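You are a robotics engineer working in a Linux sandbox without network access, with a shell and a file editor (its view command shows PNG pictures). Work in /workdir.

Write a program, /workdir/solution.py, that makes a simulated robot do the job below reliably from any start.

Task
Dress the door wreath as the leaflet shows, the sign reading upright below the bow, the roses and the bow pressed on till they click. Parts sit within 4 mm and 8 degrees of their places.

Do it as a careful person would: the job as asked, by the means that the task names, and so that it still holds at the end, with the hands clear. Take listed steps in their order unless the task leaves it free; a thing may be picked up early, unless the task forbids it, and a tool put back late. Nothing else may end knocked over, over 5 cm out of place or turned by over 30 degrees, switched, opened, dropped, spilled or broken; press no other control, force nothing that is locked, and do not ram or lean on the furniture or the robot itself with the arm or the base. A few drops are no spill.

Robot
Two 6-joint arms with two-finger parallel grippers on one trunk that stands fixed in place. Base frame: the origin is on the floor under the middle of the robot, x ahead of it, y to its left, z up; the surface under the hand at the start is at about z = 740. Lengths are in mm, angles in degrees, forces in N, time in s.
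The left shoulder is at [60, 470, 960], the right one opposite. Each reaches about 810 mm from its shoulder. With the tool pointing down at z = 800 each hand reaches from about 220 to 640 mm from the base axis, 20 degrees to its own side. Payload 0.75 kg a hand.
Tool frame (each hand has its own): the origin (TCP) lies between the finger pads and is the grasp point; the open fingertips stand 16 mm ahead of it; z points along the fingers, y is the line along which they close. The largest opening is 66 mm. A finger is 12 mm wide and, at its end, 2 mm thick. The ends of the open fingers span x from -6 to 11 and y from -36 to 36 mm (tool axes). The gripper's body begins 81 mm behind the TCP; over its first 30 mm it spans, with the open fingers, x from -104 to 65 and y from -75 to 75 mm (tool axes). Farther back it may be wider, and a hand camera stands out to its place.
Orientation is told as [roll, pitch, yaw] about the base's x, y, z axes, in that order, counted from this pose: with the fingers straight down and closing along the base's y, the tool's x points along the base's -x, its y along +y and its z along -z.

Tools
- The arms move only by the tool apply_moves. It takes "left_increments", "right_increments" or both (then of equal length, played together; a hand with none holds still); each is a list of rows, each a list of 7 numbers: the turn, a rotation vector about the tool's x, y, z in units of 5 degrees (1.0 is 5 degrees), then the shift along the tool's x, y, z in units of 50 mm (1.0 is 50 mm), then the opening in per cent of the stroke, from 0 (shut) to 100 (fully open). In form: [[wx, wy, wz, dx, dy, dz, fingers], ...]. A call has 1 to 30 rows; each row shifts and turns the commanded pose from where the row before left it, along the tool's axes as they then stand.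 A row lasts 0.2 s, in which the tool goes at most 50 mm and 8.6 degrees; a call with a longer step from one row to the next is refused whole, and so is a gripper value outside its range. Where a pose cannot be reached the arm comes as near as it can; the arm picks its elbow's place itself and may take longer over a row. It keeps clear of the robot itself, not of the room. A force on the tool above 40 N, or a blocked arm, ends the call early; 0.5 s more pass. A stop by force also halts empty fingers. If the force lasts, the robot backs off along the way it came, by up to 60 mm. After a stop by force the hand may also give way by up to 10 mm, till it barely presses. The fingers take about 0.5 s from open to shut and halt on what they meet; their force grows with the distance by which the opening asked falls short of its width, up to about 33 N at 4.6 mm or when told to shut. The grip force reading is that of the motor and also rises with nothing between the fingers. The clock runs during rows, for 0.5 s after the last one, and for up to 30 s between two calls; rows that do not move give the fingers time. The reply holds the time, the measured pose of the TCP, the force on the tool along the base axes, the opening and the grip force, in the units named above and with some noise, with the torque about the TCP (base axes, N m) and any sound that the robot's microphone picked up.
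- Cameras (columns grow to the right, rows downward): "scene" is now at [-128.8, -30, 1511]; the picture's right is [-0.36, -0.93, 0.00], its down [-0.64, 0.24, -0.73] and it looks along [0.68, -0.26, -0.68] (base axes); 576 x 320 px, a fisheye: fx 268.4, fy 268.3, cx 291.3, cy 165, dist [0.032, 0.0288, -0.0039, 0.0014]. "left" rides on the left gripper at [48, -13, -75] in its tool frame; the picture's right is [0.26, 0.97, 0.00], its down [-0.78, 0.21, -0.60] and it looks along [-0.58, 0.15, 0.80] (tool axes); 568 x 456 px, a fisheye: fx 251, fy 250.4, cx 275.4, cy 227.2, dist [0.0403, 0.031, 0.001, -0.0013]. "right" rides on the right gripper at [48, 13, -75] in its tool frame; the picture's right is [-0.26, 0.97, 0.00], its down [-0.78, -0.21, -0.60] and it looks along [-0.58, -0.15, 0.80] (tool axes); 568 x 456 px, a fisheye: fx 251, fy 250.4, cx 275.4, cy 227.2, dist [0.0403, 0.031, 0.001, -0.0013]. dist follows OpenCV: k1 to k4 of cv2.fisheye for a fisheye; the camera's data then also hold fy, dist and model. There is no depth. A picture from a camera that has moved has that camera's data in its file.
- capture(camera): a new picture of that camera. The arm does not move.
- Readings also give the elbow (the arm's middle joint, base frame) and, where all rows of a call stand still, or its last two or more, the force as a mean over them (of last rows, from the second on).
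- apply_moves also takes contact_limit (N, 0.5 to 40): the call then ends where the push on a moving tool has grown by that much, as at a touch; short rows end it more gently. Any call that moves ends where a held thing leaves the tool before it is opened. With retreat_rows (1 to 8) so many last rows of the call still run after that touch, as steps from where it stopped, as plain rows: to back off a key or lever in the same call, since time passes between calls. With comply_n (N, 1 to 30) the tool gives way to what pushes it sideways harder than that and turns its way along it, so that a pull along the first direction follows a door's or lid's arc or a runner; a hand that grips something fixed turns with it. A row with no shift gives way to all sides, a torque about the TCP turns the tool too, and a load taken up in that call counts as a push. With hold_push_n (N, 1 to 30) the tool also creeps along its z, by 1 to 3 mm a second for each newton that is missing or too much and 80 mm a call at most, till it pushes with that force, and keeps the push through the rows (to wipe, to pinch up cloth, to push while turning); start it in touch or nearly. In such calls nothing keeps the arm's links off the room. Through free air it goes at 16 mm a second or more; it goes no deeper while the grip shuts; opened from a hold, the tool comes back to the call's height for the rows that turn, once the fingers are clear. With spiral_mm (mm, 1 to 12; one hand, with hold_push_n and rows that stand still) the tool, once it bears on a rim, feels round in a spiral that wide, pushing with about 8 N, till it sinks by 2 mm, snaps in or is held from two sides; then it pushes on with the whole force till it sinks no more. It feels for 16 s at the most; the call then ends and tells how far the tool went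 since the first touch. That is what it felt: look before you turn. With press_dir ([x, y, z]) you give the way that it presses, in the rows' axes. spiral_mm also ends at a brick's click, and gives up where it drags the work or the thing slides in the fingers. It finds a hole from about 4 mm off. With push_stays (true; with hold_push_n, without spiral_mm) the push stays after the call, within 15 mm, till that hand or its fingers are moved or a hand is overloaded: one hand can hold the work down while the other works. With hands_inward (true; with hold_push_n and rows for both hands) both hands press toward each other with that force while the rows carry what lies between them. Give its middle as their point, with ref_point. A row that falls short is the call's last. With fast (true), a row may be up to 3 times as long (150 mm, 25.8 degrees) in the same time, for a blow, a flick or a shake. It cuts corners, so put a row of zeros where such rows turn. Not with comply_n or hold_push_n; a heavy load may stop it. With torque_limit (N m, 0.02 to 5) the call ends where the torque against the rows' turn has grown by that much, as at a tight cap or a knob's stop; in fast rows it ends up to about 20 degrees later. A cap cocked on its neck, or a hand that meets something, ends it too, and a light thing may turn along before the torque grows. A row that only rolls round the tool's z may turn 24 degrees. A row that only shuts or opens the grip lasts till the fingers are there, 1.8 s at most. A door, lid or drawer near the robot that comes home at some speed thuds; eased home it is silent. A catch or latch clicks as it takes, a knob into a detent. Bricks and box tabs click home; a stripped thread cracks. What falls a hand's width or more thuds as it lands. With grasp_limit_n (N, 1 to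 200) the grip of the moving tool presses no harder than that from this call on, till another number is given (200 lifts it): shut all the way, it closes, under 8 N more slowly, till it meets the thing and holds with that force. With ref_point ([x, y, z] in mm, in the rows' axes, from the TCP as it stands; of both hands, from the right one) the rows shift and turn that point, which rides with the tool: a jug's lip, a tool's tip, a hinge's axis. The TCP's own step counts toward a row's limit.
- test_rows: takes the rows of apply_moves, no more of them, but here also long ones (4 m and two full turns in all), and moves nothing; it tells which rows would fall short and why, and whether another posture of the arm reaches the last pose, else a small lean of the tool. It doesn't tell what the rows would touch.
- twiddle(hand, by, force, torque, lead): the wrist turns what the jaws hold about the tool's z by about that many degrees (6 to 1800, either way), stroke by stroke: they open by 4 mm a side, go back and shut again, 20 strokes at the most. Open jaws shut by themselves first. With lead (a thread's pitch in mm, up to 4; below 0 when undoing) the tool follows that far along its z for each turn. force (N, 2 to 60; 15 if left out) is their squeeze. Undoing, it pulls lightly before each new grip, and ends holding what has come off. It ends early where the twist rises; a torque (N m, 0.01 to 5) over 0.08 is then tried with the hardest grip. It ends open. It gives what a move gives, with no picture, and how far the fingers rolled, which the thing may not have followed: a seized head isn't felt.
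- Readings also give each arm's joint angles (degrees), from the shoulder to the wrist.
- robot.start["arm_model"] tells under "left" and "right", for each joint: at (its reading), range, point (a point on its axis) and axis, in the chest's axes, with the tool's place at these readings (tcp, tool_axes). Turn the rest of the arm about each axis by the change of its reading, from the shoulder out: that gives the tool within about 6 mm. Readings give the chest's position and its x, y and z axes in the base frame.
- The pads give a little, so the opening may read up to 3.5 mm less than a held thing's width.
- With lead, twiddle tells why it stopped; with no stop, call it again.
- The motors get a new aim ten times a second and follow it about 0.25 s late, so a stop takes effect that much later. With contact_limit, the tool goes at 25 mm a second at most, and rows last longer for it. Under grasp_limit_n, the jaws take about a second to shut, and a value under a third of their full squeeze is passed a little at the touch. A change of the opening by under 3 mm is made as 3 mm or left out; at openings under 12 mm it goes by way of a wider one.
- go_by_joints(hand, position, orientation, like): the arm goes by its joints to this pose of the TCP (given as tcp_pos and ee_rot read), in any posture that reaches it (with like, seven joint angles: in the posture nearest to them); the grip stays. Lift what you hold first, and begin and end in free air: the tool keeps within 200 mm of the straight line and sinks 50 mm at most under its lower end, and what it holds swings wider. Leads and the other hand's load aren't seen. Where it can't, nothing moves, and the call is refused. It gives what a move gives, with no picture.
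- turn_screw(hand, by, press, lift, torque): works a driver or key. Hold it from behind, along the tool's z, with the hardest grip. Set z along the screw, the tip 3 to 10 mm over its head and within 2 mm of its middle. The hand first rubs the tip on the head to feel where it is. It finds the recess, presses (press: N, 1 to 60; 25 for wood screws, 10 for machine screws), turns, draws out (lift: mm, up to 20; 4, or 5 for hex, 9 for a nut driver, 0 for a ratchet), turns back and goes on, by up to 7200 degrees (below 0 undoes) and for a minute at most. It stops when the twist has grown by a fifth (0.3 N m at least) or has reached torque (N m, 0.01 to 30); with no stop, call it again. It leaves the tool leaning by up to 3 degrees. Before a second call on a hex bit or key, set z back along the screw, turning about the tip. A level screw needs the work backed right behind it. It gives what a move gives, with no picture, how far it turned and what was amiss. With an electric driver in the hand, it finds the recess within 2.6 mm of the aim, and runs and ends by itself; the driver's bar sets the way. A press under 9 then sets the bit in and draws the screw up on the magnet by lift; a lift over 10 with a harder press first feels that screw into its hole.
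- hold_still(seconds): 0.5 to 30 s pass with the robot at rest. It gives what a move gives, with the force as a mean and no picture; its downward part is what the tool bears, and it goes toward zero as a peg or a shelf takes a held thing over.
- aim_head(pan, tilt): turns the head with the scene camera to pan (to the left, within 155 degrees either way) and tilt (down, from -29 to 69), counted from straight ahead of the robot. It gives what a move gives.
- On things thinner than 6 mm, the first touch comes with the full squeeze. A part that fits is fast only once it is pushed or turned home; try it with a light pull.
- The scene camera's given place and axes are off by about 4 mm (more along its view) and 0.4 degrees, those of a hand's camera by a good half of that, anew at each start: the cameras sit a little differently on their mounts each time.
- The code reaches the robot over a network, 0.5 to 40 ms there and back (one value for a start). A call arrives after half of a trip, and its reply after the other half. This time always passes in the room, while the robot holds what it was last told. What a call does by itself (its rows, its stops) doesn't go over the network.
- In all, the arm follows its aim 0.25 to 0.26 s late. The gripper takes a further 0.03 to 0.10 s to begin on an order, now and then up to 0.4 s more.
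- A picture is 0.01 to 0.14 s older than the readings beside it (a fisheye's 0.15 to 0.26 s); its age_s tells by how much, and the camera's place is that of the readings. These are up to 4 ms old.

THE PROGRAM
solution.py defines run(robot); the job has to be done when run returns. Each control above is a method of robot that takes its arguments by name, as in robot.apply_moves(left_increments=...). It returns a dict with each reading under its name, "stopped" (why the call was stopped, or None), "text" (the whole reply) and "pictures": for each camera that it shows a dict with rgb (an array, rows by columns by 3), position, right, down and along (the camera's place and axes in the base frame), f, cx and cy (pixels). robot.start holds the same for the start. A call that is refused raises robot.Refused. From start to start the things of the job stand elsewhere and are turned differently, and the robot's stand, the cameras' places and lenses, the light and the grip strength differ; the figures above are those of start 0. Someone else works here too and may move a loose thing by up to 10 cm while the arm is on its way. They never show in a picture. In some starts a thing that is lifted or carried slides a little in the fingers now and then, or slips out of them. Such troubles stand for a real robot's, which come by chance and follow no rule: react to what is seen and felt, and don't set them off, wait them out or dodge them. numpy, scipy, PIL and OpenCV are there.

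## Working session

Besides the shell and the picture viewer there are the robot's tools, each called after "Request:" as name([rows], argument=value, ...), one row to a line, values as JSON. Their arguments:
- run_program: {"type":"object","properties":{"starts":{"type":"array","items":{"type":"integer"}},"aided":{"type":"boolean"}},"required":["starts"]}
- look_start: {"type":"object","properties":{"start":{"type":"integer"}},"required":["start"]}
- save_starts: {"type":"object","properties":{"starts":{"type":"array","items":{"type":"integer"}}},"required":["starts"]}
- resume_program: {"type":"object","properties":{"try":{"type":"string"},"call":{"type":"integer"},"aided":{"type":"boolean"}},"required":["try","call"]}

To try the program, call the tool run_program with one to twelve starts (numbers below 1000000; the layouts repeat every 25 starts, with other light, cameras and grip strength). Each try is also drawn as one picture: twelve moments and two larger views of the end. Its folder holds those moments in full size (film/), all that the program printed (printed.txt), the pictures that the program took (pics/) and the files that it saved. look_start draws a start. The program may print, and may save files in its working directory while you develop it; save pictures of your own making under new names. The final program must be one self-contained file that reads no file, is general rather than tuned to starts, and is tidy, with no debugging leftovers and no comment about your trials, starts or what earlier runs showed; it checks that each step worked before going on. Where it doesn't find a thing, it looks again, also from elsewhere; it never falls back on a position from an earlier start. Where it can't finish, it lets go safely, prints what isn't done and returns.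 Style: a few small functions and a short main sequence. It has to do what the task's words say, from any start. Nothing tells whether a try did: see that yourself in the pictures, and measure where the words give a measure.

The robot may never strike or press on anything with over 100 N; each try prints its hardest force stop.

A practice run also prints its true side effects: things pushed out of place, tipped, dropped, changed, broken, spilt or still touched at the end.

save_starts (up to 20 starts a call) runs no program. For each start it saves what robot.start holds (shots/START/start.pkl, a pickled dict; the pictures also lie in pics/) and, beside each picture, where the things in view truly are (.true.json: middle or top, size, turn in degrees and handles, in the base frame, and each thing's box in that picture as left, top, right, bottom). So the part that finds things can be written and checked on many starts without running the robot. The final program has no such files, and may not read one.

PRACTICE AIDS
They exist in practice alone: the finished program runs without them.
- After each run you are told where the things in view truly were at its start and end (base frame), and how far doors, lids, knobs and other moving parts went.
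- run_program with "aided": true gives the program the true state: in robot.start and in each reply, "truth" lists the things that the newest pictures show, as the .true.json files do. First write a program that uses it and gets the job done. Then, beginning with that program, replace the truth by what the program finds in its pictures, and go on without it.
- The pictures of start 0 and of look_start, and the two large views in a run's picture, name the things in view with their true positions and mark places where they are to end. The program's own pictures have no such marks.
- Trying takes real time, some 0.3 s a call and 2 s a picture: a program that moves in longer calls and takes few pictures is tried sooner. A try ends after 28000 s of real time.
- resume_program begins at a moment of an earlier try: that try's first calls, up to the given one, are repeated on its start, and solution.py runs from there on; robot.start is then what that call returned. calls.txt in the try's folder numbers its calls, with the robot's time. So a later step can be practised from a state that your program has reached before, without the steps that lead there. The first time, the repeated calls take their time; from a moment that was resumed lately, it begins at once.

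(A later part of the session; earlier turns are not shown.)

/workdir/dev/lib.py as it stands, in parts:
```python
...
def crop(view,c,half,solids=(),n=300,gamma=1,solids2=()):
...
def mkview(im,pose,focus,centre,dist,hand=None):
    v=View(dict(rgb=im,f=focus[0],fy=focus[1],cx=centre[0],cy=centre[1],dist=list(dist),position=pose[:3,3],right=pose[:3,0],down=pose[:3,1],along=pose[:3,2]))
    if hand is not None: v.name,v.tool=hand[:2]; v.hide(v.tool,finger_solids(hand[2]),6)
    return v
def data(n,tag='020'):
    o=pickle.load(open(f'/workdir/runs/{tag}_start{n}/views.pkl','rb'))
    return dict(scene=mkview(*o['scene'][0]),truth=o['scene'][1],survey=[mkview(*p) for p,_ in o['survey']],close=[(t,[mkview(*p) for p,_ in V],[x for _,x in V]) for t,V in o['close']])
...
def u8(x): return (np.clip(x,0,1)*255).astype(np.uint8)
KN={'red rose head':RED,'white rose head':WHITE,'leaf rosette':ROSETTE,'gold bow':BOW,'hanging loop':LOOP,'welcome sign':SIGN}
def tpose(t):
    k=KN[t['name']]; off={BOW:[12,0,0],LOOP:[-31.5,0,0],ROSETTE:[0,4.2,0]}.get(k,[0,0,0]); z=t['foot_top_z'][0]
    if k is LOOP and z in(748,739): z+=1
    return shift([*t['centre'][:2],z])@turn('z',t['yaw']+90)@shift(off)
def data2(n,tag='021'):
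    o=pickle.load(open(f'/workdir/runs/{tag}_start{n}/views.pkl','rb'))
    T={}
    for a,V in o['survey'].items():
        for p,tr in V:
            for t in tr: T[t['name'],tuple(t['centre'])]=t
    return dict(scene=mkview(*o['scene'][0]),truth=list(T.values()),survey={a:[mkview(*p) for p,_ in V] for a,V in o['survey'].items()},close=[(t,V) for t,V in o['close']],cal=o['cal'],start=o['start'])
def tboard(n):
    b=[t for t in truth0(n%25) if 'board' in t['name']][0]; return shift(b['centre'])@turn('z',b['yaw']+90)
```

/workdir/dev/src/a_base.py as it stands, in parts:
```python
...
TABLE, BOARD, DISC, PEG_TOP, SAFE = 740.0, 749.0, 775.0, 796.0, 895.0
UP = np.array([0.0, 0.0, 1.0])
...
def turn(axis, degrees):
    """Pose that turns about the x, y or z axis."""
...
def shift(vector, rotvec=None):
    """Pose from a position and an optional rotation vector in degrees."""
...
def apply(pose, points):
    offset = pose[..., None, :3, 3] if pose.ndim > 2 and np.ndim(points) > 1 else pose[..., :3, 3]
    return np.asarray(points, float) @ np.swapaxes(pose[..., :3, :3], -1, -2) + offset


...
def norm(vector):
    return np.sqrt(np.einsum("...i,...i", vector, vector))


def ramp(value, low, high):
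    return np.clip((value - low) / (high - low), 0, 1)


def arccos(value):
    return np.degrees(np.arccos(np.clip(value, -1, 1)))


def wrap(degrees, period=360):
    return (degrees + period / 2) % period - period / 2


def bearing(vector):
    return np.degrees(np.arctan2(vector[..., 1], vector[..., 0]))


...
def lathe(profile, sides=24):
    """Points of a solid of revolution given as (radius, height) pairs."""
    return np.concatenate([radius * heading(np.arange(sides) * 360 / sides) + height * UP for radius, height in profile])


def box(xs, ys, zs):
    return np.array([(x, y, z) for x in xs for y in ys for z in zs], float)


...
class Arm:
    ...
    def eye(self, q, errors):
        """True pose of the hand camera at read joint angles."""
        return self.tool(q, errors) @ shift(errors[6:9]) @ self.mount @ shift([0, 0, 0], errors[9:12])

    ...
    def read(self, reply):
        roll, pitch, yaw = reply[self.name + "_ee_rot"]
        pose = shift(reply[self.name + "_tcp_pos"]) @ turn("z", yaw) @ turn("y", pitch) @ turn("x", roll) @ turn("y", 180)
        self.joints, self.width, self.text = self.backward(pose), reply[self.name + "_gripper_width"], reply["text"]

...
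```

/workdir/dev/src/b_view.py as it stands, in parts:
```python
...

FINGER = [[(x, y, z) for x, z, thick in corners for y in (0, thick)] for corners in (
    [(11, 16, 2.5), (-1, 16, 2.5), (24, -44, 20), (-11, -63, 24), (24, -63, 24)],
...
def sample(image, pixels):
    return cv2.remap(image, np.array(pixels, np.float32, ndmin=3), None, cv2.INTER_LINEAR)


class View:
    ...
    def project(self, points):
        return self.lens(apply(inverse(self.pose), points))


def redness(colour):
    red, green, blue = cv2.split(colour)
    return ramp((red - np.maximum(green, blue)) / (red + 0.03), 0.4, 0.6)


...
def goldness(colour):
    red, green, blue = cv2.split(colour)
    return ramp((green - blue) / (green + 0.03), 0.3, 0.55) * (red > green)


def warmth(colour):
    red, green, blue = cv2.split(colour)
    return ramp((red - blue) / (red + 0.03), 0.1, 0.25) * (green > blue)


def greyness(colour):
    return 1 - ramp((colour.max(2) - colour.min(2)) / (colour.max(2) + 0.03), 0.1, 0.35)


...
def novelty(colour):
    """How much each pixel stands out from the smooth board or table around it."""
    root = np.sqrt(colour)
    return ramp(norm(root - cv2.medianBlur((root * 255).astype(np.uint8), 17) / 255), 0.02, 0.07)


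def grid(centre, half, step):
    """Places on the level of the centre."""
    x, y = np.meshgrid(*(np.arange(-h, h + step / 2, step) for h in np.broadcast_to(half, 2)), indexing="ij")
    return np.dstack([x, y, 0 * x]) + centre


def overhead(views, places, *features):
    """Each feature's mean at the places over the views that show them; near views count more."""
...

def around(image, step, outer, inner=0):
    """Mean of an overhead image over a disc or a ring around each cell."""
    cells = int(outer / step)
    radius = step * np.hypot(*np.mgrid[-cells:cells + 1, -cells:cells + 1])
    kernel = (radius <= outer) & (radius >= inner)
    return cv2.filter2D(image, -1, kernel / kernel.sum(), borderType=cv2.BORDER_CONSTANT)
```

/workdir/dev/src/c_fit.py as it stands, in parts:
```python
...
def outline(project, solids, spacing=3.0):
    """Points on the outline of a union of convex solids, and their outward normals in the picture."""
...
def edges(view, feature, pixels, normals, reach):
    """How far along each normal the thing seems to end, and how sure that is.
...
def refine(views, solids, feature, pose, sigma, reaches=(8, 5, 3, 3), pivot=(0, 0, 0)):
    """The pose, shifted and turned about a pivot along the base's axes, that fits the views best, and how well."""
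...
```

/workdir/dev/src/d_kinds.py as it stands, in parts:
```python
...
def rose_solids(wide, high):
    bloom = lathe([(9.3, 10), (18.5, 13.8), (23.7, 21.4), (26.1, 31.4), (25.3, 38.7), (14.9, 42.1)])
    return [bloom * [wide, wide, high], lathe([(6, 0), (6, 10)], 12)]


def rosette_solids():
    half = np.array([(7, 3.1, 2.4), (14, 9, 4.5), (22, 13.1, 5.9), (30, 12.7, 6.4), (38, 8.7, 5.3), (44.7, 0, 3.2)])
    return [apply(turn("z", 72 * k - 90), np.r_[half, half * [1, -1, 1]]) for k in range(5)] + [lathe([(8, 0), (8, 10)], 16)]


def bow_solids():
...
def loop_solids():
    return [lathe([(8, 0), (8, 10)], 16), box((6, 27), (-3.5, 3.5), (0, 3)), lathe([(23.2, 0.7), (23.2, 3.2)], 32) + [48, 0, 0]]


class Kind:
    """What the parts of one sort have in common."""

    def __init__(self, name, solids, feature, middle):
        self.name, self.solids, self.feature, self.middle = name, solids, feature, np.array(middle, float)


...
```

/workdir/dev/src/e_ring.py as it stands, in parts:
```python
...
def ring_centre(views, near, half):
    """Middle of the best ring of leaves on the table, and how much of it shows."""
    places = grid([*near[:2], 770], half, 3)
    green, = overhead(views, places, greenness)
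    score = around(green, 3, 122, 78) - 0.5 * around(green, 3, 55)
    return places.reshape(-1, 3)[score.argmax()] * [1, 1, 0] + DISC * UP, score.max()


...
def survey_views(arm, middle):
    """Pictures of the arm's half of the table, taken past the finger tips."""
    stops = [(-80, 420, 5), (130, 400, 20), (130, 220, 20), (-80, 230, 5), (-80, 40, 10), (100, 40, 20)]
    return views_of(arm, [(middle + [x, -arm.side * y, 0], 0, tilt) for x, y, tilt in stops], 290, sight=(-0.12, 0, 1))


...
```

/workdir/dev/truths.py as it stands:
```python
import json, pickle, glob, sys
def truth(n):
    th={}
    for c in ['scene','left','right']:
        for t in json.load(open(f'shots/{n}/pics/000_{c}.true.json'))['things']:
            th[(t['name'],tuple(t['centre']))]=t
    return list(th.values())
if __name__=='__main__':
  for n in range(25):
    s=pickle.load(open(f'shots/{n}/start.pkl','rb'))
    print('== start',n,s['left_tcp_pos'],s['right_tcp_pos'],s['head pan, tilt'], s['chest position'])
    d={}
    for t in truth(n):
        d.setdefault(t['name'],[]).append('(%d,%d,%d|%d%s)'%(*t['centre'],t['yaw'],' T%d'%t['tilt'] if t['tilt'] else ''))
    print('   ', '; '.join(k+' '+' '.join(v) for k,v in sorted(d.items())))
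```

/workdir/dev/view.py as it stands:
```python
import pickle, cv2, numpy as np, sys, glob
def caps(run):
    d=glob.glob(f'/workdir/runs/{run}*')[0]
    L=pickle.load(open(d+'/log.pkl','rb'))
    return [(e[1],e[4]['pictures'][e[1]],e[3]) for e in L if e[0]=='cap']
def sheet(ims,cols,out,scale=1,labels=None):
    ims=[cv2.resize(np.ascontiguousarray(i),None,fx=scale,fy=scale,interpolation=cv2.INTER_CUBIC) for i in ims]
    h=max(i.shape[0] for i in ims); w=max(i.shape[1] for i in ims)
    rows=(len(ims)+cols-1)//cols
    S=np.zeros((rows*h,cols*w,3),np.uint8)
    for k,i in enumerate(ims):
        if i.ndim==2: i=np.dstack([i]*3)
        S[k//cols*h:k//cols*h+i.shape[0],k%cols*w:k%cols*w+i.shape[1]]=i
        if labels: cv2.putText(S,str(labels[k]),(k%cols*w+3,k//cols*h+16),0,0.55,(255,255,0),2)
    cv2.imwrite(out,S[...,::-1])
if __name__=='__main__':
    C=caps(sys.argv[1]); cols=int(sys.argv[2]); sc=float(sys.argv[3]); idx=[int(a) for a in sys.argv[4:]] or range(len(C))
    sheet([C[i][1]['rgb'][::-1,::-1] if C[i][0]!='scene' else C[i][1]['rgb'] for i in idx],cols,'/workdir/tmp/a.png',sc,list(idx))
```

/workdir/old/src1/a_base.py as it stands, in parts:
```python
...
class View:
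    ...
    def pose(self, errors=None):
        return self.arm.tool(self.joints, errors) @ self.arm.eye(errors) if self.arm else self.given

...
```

View /workdir/tmp/a.png

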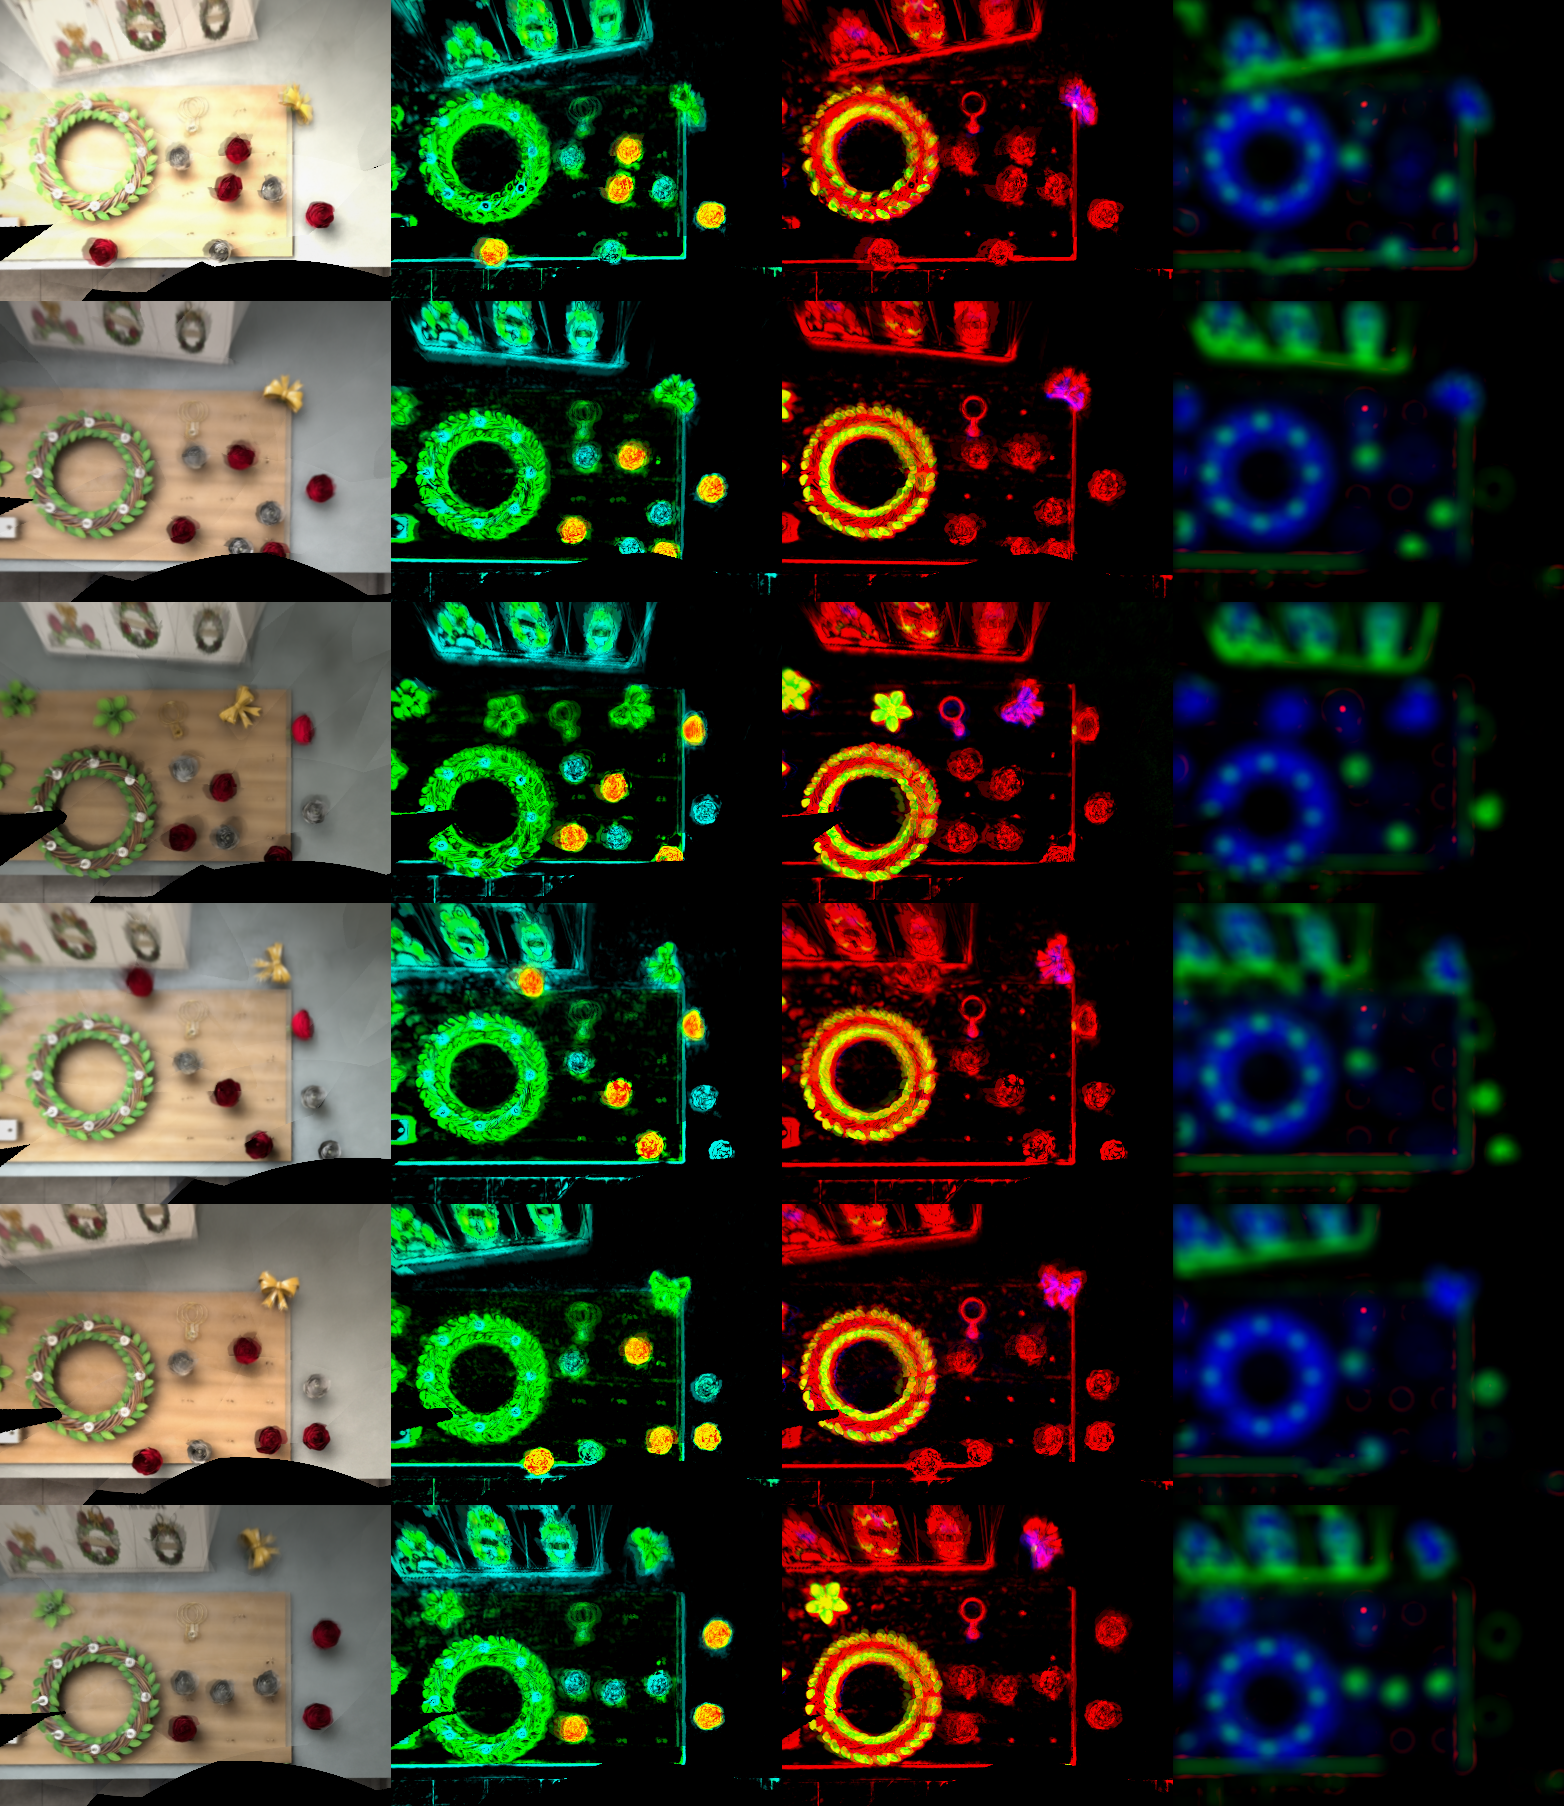

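```bash
cd /workdir; python3 - <<'E'
import re
s=open('dev/src/b_view.py').read()
s=s[:s.index('def around(')]
s=s.replace('''def grid(centre''','''def petals(colour):
    """Grey and finely figured, as the white roses are."""
    figured = cv2.morphologyEx(novelty(colour).astype(np.float32), cv2.MORPH_CLOSE, np.ones((7, 7)))
    return figured * (0.4 + 0.6 * greyness(colour)) * (1 - redness(colour))


def ribbon(colour):
    """Golden and finely figured, as the bow is."""
    return (0.7 * goldness(colour) + 0.3 * warmth(colour)) * (0.3 + 0.7 * novelty(colour))


def grid(centre''')
s+='''def mean_over(image, kernel):
    return cv2.filter2D(image, -1, kernel / kernel.sum(), borderType=cv2.BORDER_CONSTANT)


def around(image, outer, inner=0):
    """Mean of an overhead image over a disc or a ring around each cell."""
    radius = norm(grid([0, 0, 0], outer // CELL * CELL, CELL))
    return mean_over(image, (radius <= outer) & (radius >= inner))


def oblong(image, half, yaw):
    """Mean of an overhead image over a turned rectangle around each cell."""
    places = apply(turn("z", -yaw), grid([0, 0, 0], norm(half) // CELL * CELL, CELL))
    return mean_over(image, (abs(places[..., :2]) <= half).all(2))


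def peak(places, score):
    return places.reshape(-1, 3)[score.argmax()], score.max()


'''
s=s.replace('def grid(centre, half, step):','def grid(centre, half, step=CELL):').replace('FINGER = [[','CELL = 3  # mm that a cell of an overhead image spans\nFINGER = [[')
s=s.replace(', CELL))','))')
open('dev/src/b_view.py','w').write(s)
s=open('dev/src/e_ring.py').read()
s=s.replace("grid([*near[:2], 770], half, 3)","grid([*near[:2], 770], half)").replace("around(green, 3, 122, 78) - 0.5 * around(green, 3, 55)","around(green, 122, 78) - 0.5 * around(green, 55)")
s=s.replace("    return places.reshape(-1, 3)[score.argmax()] * [1, 1, 0] + DISC * UP, score.max()","    return peak(places + (DISC - 770) * UP, score)")
s=s.replace("(-80, 420, 5), (130, 400, 20), (130, 220, 20), (-80, 230, 5), (-80, 40, 10), (100, 40, 20)","(-140, 420, 5), (110, 400, 15), (110, 220, 15), (-140, 230, 5), (-120, 30, 10), (80, 30, 20)")
open('dev/src/e_ring.py','w').write(s)
s=open('dev/src/d_kinds.py').read()
s=s[:s.index('class Kind')]+'''def wire_score(figured):
    return 2 * (around(figured, 25, 19) - around(figured, 14) - around(figured, 38, 30))


def plate_score(figured, grey):
    plate = figured + grey
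    return np.max([1.8 * (oblong(plate, (21, 114), yaw) - oblong(plate, (39, 132), yaw)) for yaw in range(0, 180, 6)], 0)


def rests(*tilts):
    """Ways to lie: for each tilt, given as (degrees, toward, step of yaw, period of yaw), all its yaws."""
    return [turn("z", yaw + toward) @ turn("y", tilt) @ turn("z", -toward)
            for tilt, toward, step, period in tilts for yaw in range(0, period, step)]


class Kind:
    """What the parts of one sort have in common."""

    def __init__(self, name, **values):
        self.name = name
        self.__dict__.update(values)


RED = Kind("red rose", count=4, solids=rose_solids(1, 1), feature=redness, middle=(0, 0, 27), radius=27,
           clues=[redness], score=lambda red: around(red, 21), rests=rests((0, 0, 1, 1), (56, 0, 30, 360)))
WHITE = Kind("white rose", count=3, solids=rose_solids(0.86, 0.96), feature=petals, middle=(0, 0, 26), radius=24,
             clues=[petals], score=lambda grey: around(grey, 19) - 0.5 * around(grey, 42, 32), rests=RED.rests)
ROSETTE = Kind("leaf rosette", count=4, solids=rosette_solids(), feature=greenness, middle=(0, 0, 5), radius=45,
               clues=[greenness], score=lambda green: around(green, 36), rests=rests((0, 0, 12, 72)))
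BOW = Kind("bow", count=1, solids=bow_solids(), feature=goldness, middle=(-6, 0, 18), radius=42,
           clues=[ribbon], score=lambda gold: 1.5 * around(gold, 27),
           rests=rests((0, 0, 20, 360), (45, 0, 20, 360), (28, 115, 20, 360), (28, -115, 20, 360)))
LOOP = Kind("hanging loop", count=1, solids=loop_solids(), feature=novelty, middle=(48, 0, 2), radius=25,
            clues=[novelty], score=wire_score, rests=rests((0, 0, 15, 360)))
SIGN = Kind("sign", count=1, solids=[box((-20, 20), (-112, 112), (0, 5))], feature=greyness, middle=(0, 0, 5), radius=22,
            clues=[novelty, greyness], score=plate_score, rests=rests((0, 0, 6, 180)))


'''
open('dev/src/d_kinds.py','w').write(s)
E
cat > tmp/det.py <<'E'
exec(open('/workdir/dev/lib.py').read())
LEV={RED:770,WHITE:770,ROSETTE:753,BOW:763,LOOP:751,SIGN:763}
for n in range(12):
    D=data2(n); b=tboard(n)[:3,3]; ring=[t for t in D['truth'] if 'vine' in t['name']][0]['centre']; line=f'{n}: '
    for name,k in KN.items():
        side='left' if k in(ROSETTE,SIGN) else 'right'; V=D['survey'][side]
        P=grid([b[0]+30,b[1]+(200 if side=='left' else -200),LEV[k]],(300,390)); S=k.score(*overhead(V,P,*k.clues))*(norm((P-ring)[...,:2])>135)
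        S=S*np.where(P[...,0]>b[0]+195,.6,1)
        T=[t for t in D['truth'] if t['name']==name]; line+=f'| {k.name[:5]} '
        for i in range(k.count+1):
            p,s=peak(P,S); S=S*(norm(P-p)>(k.radius*1.6 if k is not SIGN else 120))
            d=min([norm((p-(apply(tpose(t),k.middle) if t['tilt']<5 else t['centre']))[:2]) for t in T] or [99])
            line+=f'{s:.2f}'+(f'/{d:.0f} ' if d<25 else 'X ')
    print(line)
E
python3 tmp/det.py
```

```text
0: | red r 0.98/4 0.98/6 0.98/2 0.96/4 0.17X | white 0.82/2 0.71/7 0.66/5 0.51X | leaf  0.78/0 0.77/2 0.77/1 0.76/1 0.24X | bow 0.81/11 0.32X | hangi 1.08/2 0.42X | sign 0.95/2 0.59X 
1: | red r 0.98/6 0.97/4 0.97/6 0.97/5 0.12X | white 0.84/8 0.77/9 0.77/6 0.62X | leaf  0.72/2 0.70/0 0.55/1 0.51/1 0.21X | bow 0.83/12 0.28X | hangi 1.09/2 0.57X | sign 0.89/7 0.54X 
2: | red r 0.98/6 0.95/4 0.94/3 0.32/17 0.15X | white 0.89/1 0.80/2 0.79/4 0.41X | leaf  0.79/3 0.79/3 0.77/1 0.76/3 0.27X | bow 0.63X 0.49X | hangi 1.42/2 0.37X | sign 0.64X 0.61X 
3: | red r 0.98/1 0.97/4 0.96/7 0.96/6 0.18X | white 0.88/5 0.80/9 0.77/7 0.42X | leaf  0.85/5 0.82/3 0.79/1 0.78/2 0.25X | bow 0.83/8 0.39X | hangi 1.09/2 0.51X | sign 0.92/3 0.66X 
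4: | red r 0.98/3 0.97/4 0.97/3 0.66/10 0.17X | white 0.90/2 0.85/5 0.82/6 0.62X | leaf  0.79/3 0.78/2 0.77/6 0.77/3 0.24X | bow 0.79/11 0.34X | hangi 1.23/5 0.29X | sign 0.96/1 0.60X 
5: | red r 0.98/2 0.97/1 0.96/4 0.69/10 0.27X | white 0.95/2 0.91/3 0.89/2 0.42X | leaf  0.82/5 0.78/5 0.77/1 0.75/1 0.26X | bow 0.90/8 0.47X | hangi 1.34/1 0.47X | sign 0.59/2 0.46X 
6: | red r 0.98/4 0.97/4 0.95/4 0.94/2 0.19X | white 0.92/1 0.91/6 0.80/4 0.56X | leaf  0.84/5 0.82/1 0.81/3 0.81/1 0.29X | bow 0.57X 0.31X | hangi 1.08/4 0.46X | sign 0.86/2 0.61X 
7: | red r 0.98/4 0.96/3 0.94/5 0.80/5 0.18X | white 0.90/3 0.87/4 0.86/4 0.43X | leaf  0.83/7 0.83/6 0.80/1 0.78/4 0.27X | bow 1.01/8 0.44X | hangi 1.29/2 0.29X | sign 0.84/4 0.59X 
8: | red r 0.98/6 0.98/4 0.97/3 0.95/7 0.21X | white 0.90/5 0.89/5 0.89/1 0.59X | leaf  0.88/3 0.86/3 0.81/2 0.80/3 0.26X | bow 0.77/10 0.29X | hangi 1.02/2 0.58X | sign 0.92/6 0.60X 
9: | red r 0.98/3 0.98/1 0.97/4 0.97/4 0.13X | white 0.85/1 0.83/5 0.79/4 0.40X | leaf  0.80/0 0.78/1 0.77/2 0.52/6 0.25X | bow 0.81/22 0.32X | hangi 1.04/5 0.53X | sign 0.97/2 0.59X 
10: | red r 0.98/5 0.97/1 0.96/3 0.95/8 0.13X | white 0.82/3 0.73/8 0.71/3 0.48X | leaf  0.75/2 0.70/3 0.66/1 0.65/1 0.19X | bow 0.92/9 0.35X | hangi 1.22/4 0.36X | sign 0.65/3 0.45X 
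11: | red r 0.98/6 0.98/1 0.97/6 0.14X 0.13X | white 0.91/6 0.89/6 0.85/7 0.53X | leaf  0.82/4 0.81/3 0.79/1 0.79/2 0.27X | bow 0.49/15 0.33X | hangi 1.34/2 0.40X | sign 0.93/2 0.61X 
```

```bash
cd /workdir; python3 - <<'E'
s=open('dev/src/b_view.py').read()
s=s.replace('''    return 1 - ramp((colour.max(2) - colour.min(2)) / (colour.max(2) + 0.03), 0.1, 0.35)''','''    return 1 - ramp((colour.max(2) - colour.min(2)) / (colour.max(2) + 0.03), 0.1, 0.45)''')
open('dev/src/b_view.py','w').write(s)
s=open('dev/src/d_kinds.py').read()
for k,l in(('"red rose"',770),('"white rose"',770),('"leaf rosette"',753),('"bow"',762),('"hanging loop"',751),('"sign"',763)): s=s.replace(f'Kind({k}, ',f'Kind({k}, level={l}, ')
open('dev/src/d_kinds.py','w').write(s)
E
cat > dev/src/f_find.py <<'E'
# ----------------------------------------------------------- finding the parts

def tilt_of(pose):
    return arccos(pose[..., 2, 2])


def recognise(kind, views, near):
    """The pose of the part of this kind near a place, and how well it fits the close views."""
    tries = []
    for rise in (-9, -3, 3, 9):
        places = grid(near + rise * UP, kind.radius + 45 + 90 * (kind is SIGN))
        tries.append(peak(places, kind.score(*overhead(views, places, *kind.clues)) - ramp(norm(places - near), 20, 120)))
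    middle = max(tries, key=lambda found: found[1])[0]

    def fitted(pose, reaches):
        lean = 8 if tilt_of(pose) > 10 or kind is ROSETTE else 1
        return refine(views, kind.solids, kind.feature, pose, [6, 6, 6, lean, lean, 10], reaches, kind.middle)

    rough = [fitted(shift(middle) @ rest @ shift(-np.array(kind.middle)), (12, 8, 4)) for rest in kind.rests]
    rough.sort(key=lambda found: -found[1])
    return max((fitted(pose, (6, 4, 3, 3)) for pose, _ in rough[:6]), key=lambda found: found[1])


E
cat > tmp/f2.py <<'E'
exec(open('/workdir/dev/lib.py').read())
ims=[]; lab=[]; R={}
def cases():
    for n in range(12):
        for t,V in data2(n)['close']:
            tt=[x for _,x in V if x]
            if tt and norm(np.subtract(tt[0]['centre'],tt[-1]['centre']))<1 and norm(np.subtract(tt[0]['centre'],t['centre']))<25: yield n,tt[0],[mkview(*p) for p,_ in V]
    for n in(13,16,22,24):
        for t,V,T in data(n)['close']:
            if V and T[-1] and norm(np.subtract(T[-1]['centre'],t['centre']))<2: yield n,t,V
only=sys.argv[1:]
rng=np.random.default_rng(0)
for n,t,V in cases():
    k=KN[t['name']]
    if only and not any(o in k.name for o in only): continue
    P=tpose(t); near=apply(P,k.middle) if t['tilt']<5 else np.array(t['centre'],float); near=near+rng.normal(0,7,3); near[2]=k.level
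    t0=time.time(); Q,s=recognise(k,V,near); dt=time.time()-t0
    e=Q[:3,3]-P[:3,3]; dy=wrap(bearing(Q[:,0])-bearing(P[:,0]),{ROSETTE:72,RED:1e-3,WHITE:1e-3,SIGN:180}.get(k,360))
    bad=abs(tilt_of(Q)-t['tilt'])>10 or t['tilt']<5 and (norm(e)>5 or abs(dy)>4)
    R.setdefault(k.name,[]).append((norm(e) if t['tilt']<5 else np.nan,s,dt))
    if bad or t['tilt']>5:
        print(n,k.name,'BAD' if bad else '',t['tilt'],round(tilt_of(Q)),e.round(1),round(dy),round(s,2),'mid z',round(apply(Q,k.middle)[2]),'toward',round(wrap(bearing(Q[:,2])-bearing(Q[:,0]))))
        for v in V[:3:2]: ims.append(crop(v,apply(Q,k.middle),125 if k is SIGN else 55,[apply(Q,s) for s in k.solids],220)); lab.append(f'{n} {s:.2f} T{t["tilt"]}')
for k,r in R.items(): r=np.array(r); print(k,len(r),'err med/max',np.nanmedian(r[:,0]).round(1),np.nanmax(r[:,0]).round(1),'score min/med',r[:,1].min().round(2),np.median(r[:,1]).round(2),'time',r[:,2].mean().round(1))
sheet(ims[:48],8,'tmp/a.png',1,lab)
E
python3 tmp/f2.py
```

```text
0 white rose BAD 0 14 [-6.6  0.6  4.5] 0 0.49 mid z 779 toward 63
1 red rose BAD 0 7 [ 3.8  3.1 -0.8] 0 0.66 mid z 775 toward 18
1 white rose BAD 0 3 [3.9 1.9 3. ] 0 0.51 mid z 778 toward -9
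1 white rose BAD 0 18 [13.2  5.1  2.8] 0 0.53 mid z 777 toward 19
1 bow  33 32 [ 4.4  2.9 29.1] 5 0.48 mid z 763 toward 102
2 red rose  56 53 [ 0.  16.4 25.5] 0 0.55 mid z 762 toward -36
3 white rose BAD 0 7 [ 3.5 -5.3  1.1] 0 0.49 mid z 767 toward 33
3 white rose BAD 0 12 [-1.3 -5.8  3.1] 0 0.5 mid z 778 toward -13
5 red rose  54 48 [-0.9 15.7 24.5] 0 0.59 mid z 762 toward -39
6 red rose  54 57 [-0.3 17.7 27.4] 0 0.55 mid z 762 toward -14
6 white rose BAD 0 11 [-4.3  1.8  3.4] 0 0.47 mid z 769 toward -61
8 white rose BAD 0 7 [ 4.8 -3.4  1.5] 0 0.51 mid z 776 toward 60
8 white rose BAD 0 12 [-4.5  2.1  2.9] 0 0.56 mid z 777 toward 21
10 white rose BAD 0 8 [-5.8  4.3  1.4] 0 0.47 mid z 767 toward -28
11 red rose  52 50 [16.8  2.  25.6] 0 0.62 mid z 762 toward -50
13 red rose  53 53 [ 3.5 16.2 26.8] 0 0.57 mid z 763 toward 34
22 red rose  59 58 [-0.1 18.  31. ] 0 0.53 mid z 766 toward 0
22 white rose  61 55 [16.4 -6.4 23.9] 0 0.48 mid z 762 toward 41
22 white rose BAD 0 9 [2.5 5.2 3.8] 0 0.46 mid z 769 toward 41
22 bow  48 50 [-7.  7. 15.] 8 0.3 mid z 761 toward -7
24 leaf rosette  16 17 [-2.9  0.3 12.4] 2 0.53 mid z 750 toward -74
24 bow  48 45 [ 0.4 11.7 13.1] -1 0.45 mid z 760 toward 2
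leaf rosette 20 err med/max 2.1 4.5 score min/med 0.33 0.52 time 0.3
sign 16 err med/max 1.6 4.0 score min/med 0.61 0.71 time 1.5
hanging loop 16 err med/max 1.7 3.1 score min/med 0.47 0.5 time 0.6
red rose 26 err med/max 2.2 5.0 score min/med 0.53 0.65 time 0.3
white rose 45 err med/max 2.4 14.4 score min/med 0.41 0.5 time 0.6
bow 16 err med/max 1.9 2.6 score min/med 0.3 0.5 time 1.9
```

View /workdir/tmp/a.png

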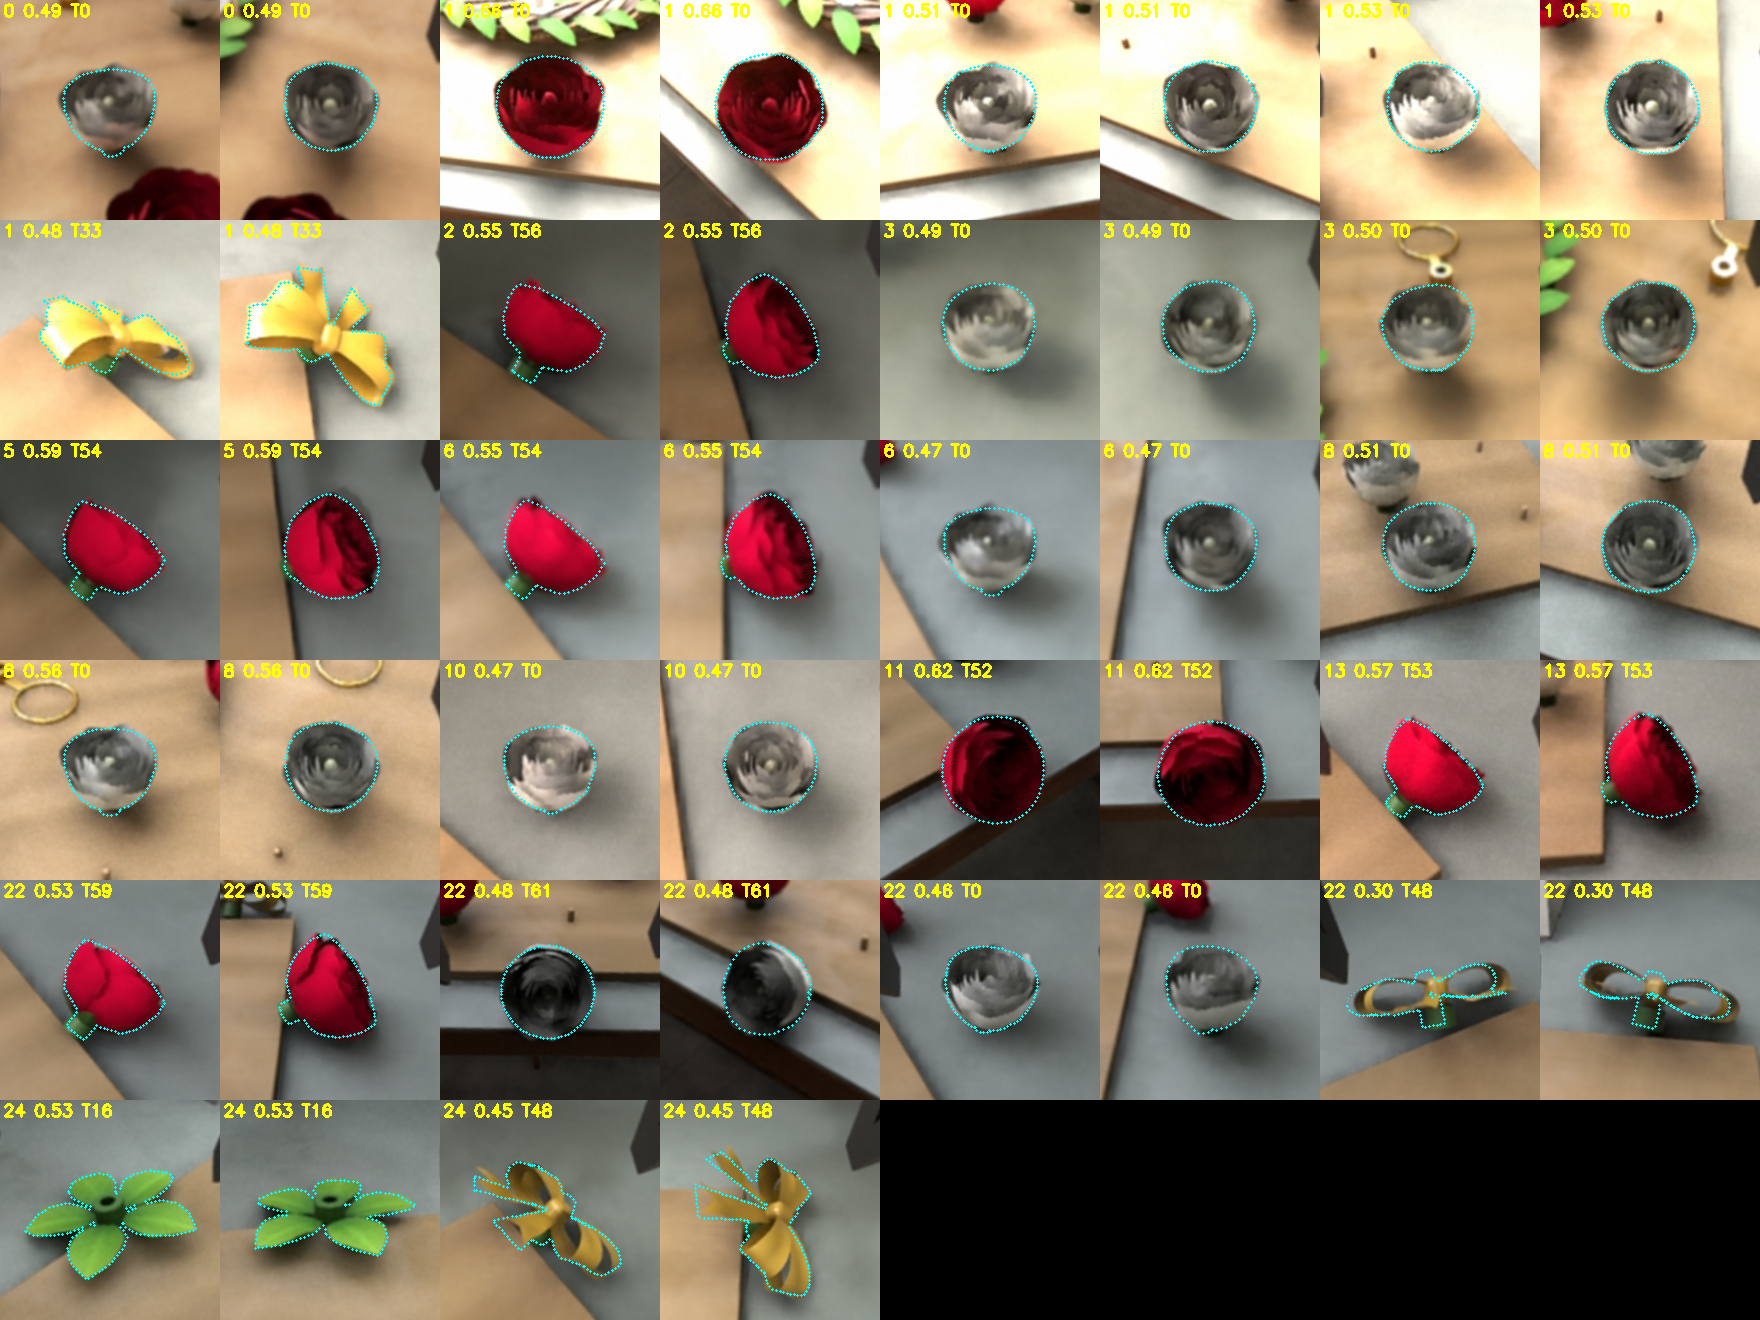

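```bash
cd /workdir; cat > tmp/m2.py <<'E'
exec(open('/workdir/dev/lib.py').read())
def samples(name):
    for n in(0,2,3,4,5,6,7,8,9,10,11):
        for t,V in data2(n)['close']:
            tt=[x for _,x in V if x]
            if t['name']==name and tt and tt[0]['tilt']<3 and norm(np.subtract(tt[0]['centre'],tt[-1]['centre']))<1 and norm(np.subtract(tt[0]['centre'],t['centre']))<25: yield tpose(tt[0]),[mkview(*p) for p,_ in V]
    for n in(2,13,16,22,24):
        for t,V,T in data(n)['close']:
            if t['name']==name and t['tilt']<3 and V and T[-1] and norm(np.subtract(T[-1]['centre'],t['centre']))<2: yield tpose(t),V
def solve(model,p0,S,feat,sig,it=5):
    p=np.array(p0,float); X=np.zeros((len(S),3)); sig=np.broadcast_to(sig,len(p))
    for k in range(it):
        n=len(p)+X.size; H=np.zeros((n,n)); g=np.zeros(n); ms=[]
        sol=model(p); flat=np.concatenate(sol); dflat=[np.concatenate(model(p+e*.01))-flat for e in np.eye(len(p))]
        for i,(pose0,V) in enumerate(S):
            pose=shift(X[i])@pose0
            for v in V:
                pr=lambda q:v.project(apply(pose,q)); P,N=outline(pr,sol,3); u=pr(P); m,st=edges(v,feat,u,N,6 if k<2 else 4); st=st*(sample(v.clear,u)[0]>.9)
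                d=norm(P[:,None]-flat[None]); W=1/(d+.3)**3; W/=W.sum(1,keepdims=True)
                J=np.zeros((len(P),n))
                for j in range(len(p)): J[:,j]=((pr(P+W@dflat[j])-u)*N).sum(1)*100
                for j in range(3): J[:,len(p)+3*i+j]=((v.project(apply(pose,P)+np.eye(3)[j]*.01)-u)*N).sum(1)*100
                w=st**2/(1+(m/2.5)**2); H+=J.T@(J*w[:,None]); g+=J.T@(w*m); ms.append(m[st>.4])
        R=np.r_[6/sig,np.full(X.size,3.)]**2
        d=np.linalg.solve(H+np.diag(R),g+R*np.r_[p0-p,-X.ravel()]); p+=d[:len(p)]; X+=d[len(p):].reshape(X.shape)
    print('p',p.round(1).tolist(),'rms',np.concatenate(ms).std(),'X mean',X.mean(0),'sd',X.std(0)); return p
rose=lambda p:[lathe(list(zip(p[:6],p[6:12]))),lathe([(p[12],0),(p[12],10)],12)]
r=np.array([9.3,18.5,23.7,26.1,25.3,14.9]); z=np.array([10,13.8,21.4,31.4,38.7,42.1])
solve(rose,np.r_[r,z,6],list(samples('red rose head')),redness,1.5)
solve(rose,np.r_[r*.86,z*.96,6],list(samples('white rose head')),petals,1.5)
loop=lambda p:[lathe([(p[0],0),(p[0],p[1])],16),box((6,27),(-p[2],p[2]),(p[3],p[4])),lathe([(p[5],p[6]),(p[5],p[7])],32)+[p[8],0,0]]
solve(loop,np.array([8,10,3.5,0,3,23.2,.7,3.2,48]),list(samples('hanging loop')),novelty,1.)
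sign=lambda p:[box((-p[0],p[0]),(-p[1],p[1]),(p[2],p[3]))]
solve(sign,np.array([20,112,0,5.]),list(samples('welcome sign')),greyness,1.5)
def leaf(p):
    half=np.c_[[7,14,22,30,38,p[0]],np.r_[p[1:6],0],p[6:12]]
    return [apply(turn("z", 72 * k - 90), np.r_[half, half * [1, -1, 1]]) for k in range(5)] + [lathe([(8, 0), (8, 10)], 16)]
solve(leaf,np.array([44.7,3.1,9,13.1,12.7,8.7,2.4,4.5,5.9,6.4,5.3,3.2]),list(samples('leaf rosette')),greenness,1.)
E
python3 tmp/m2.py
```

```text
p [9.3, 18.5, 23.8, 26.1, 25.4, 15.0, 10.0, 13.9, 22.1, 31.4, 38.7, 42.2, 6.7] rms 1.245129676286817 X mean [ 0.2  -0.15  0.01] sd [0.8  0.4  0.62]
p [8.0, 15.7, 20.1, 23.0, 22.2, 12.9, 9.6, 13.4, 20.6, 31.9, 37.7, 40.5, 6.5] rms 1.3352056037472253 X mean [ 0.35 -0.22  0.09] sd [1.1  0.52 0.63]
p [7.8, 10.5, 3.6, 0.0, 3.0, 23.6, 0.1, 2.0, 46.7] rms 1.1187328352191803 X mean [-0.32 -0.47 -0.29] sd [0.52 0.42 0.6 ]
p [20.0, 112.2, 1.1, 4.3] rms 0.8084648373757118 X mean [0.2  0.25 0.05] sd [0.99 0.61 0.38]
p [44.7, 2.9, 9.0, 12.4, 12.3, 8.3, 2.4, 4.5, 6.3, 6.8, 5.6, 3.4] rms 1.0116272305888787 X mean [ 0.47 -0.31  0.28] sd [1.3  0.74 1.16]
```

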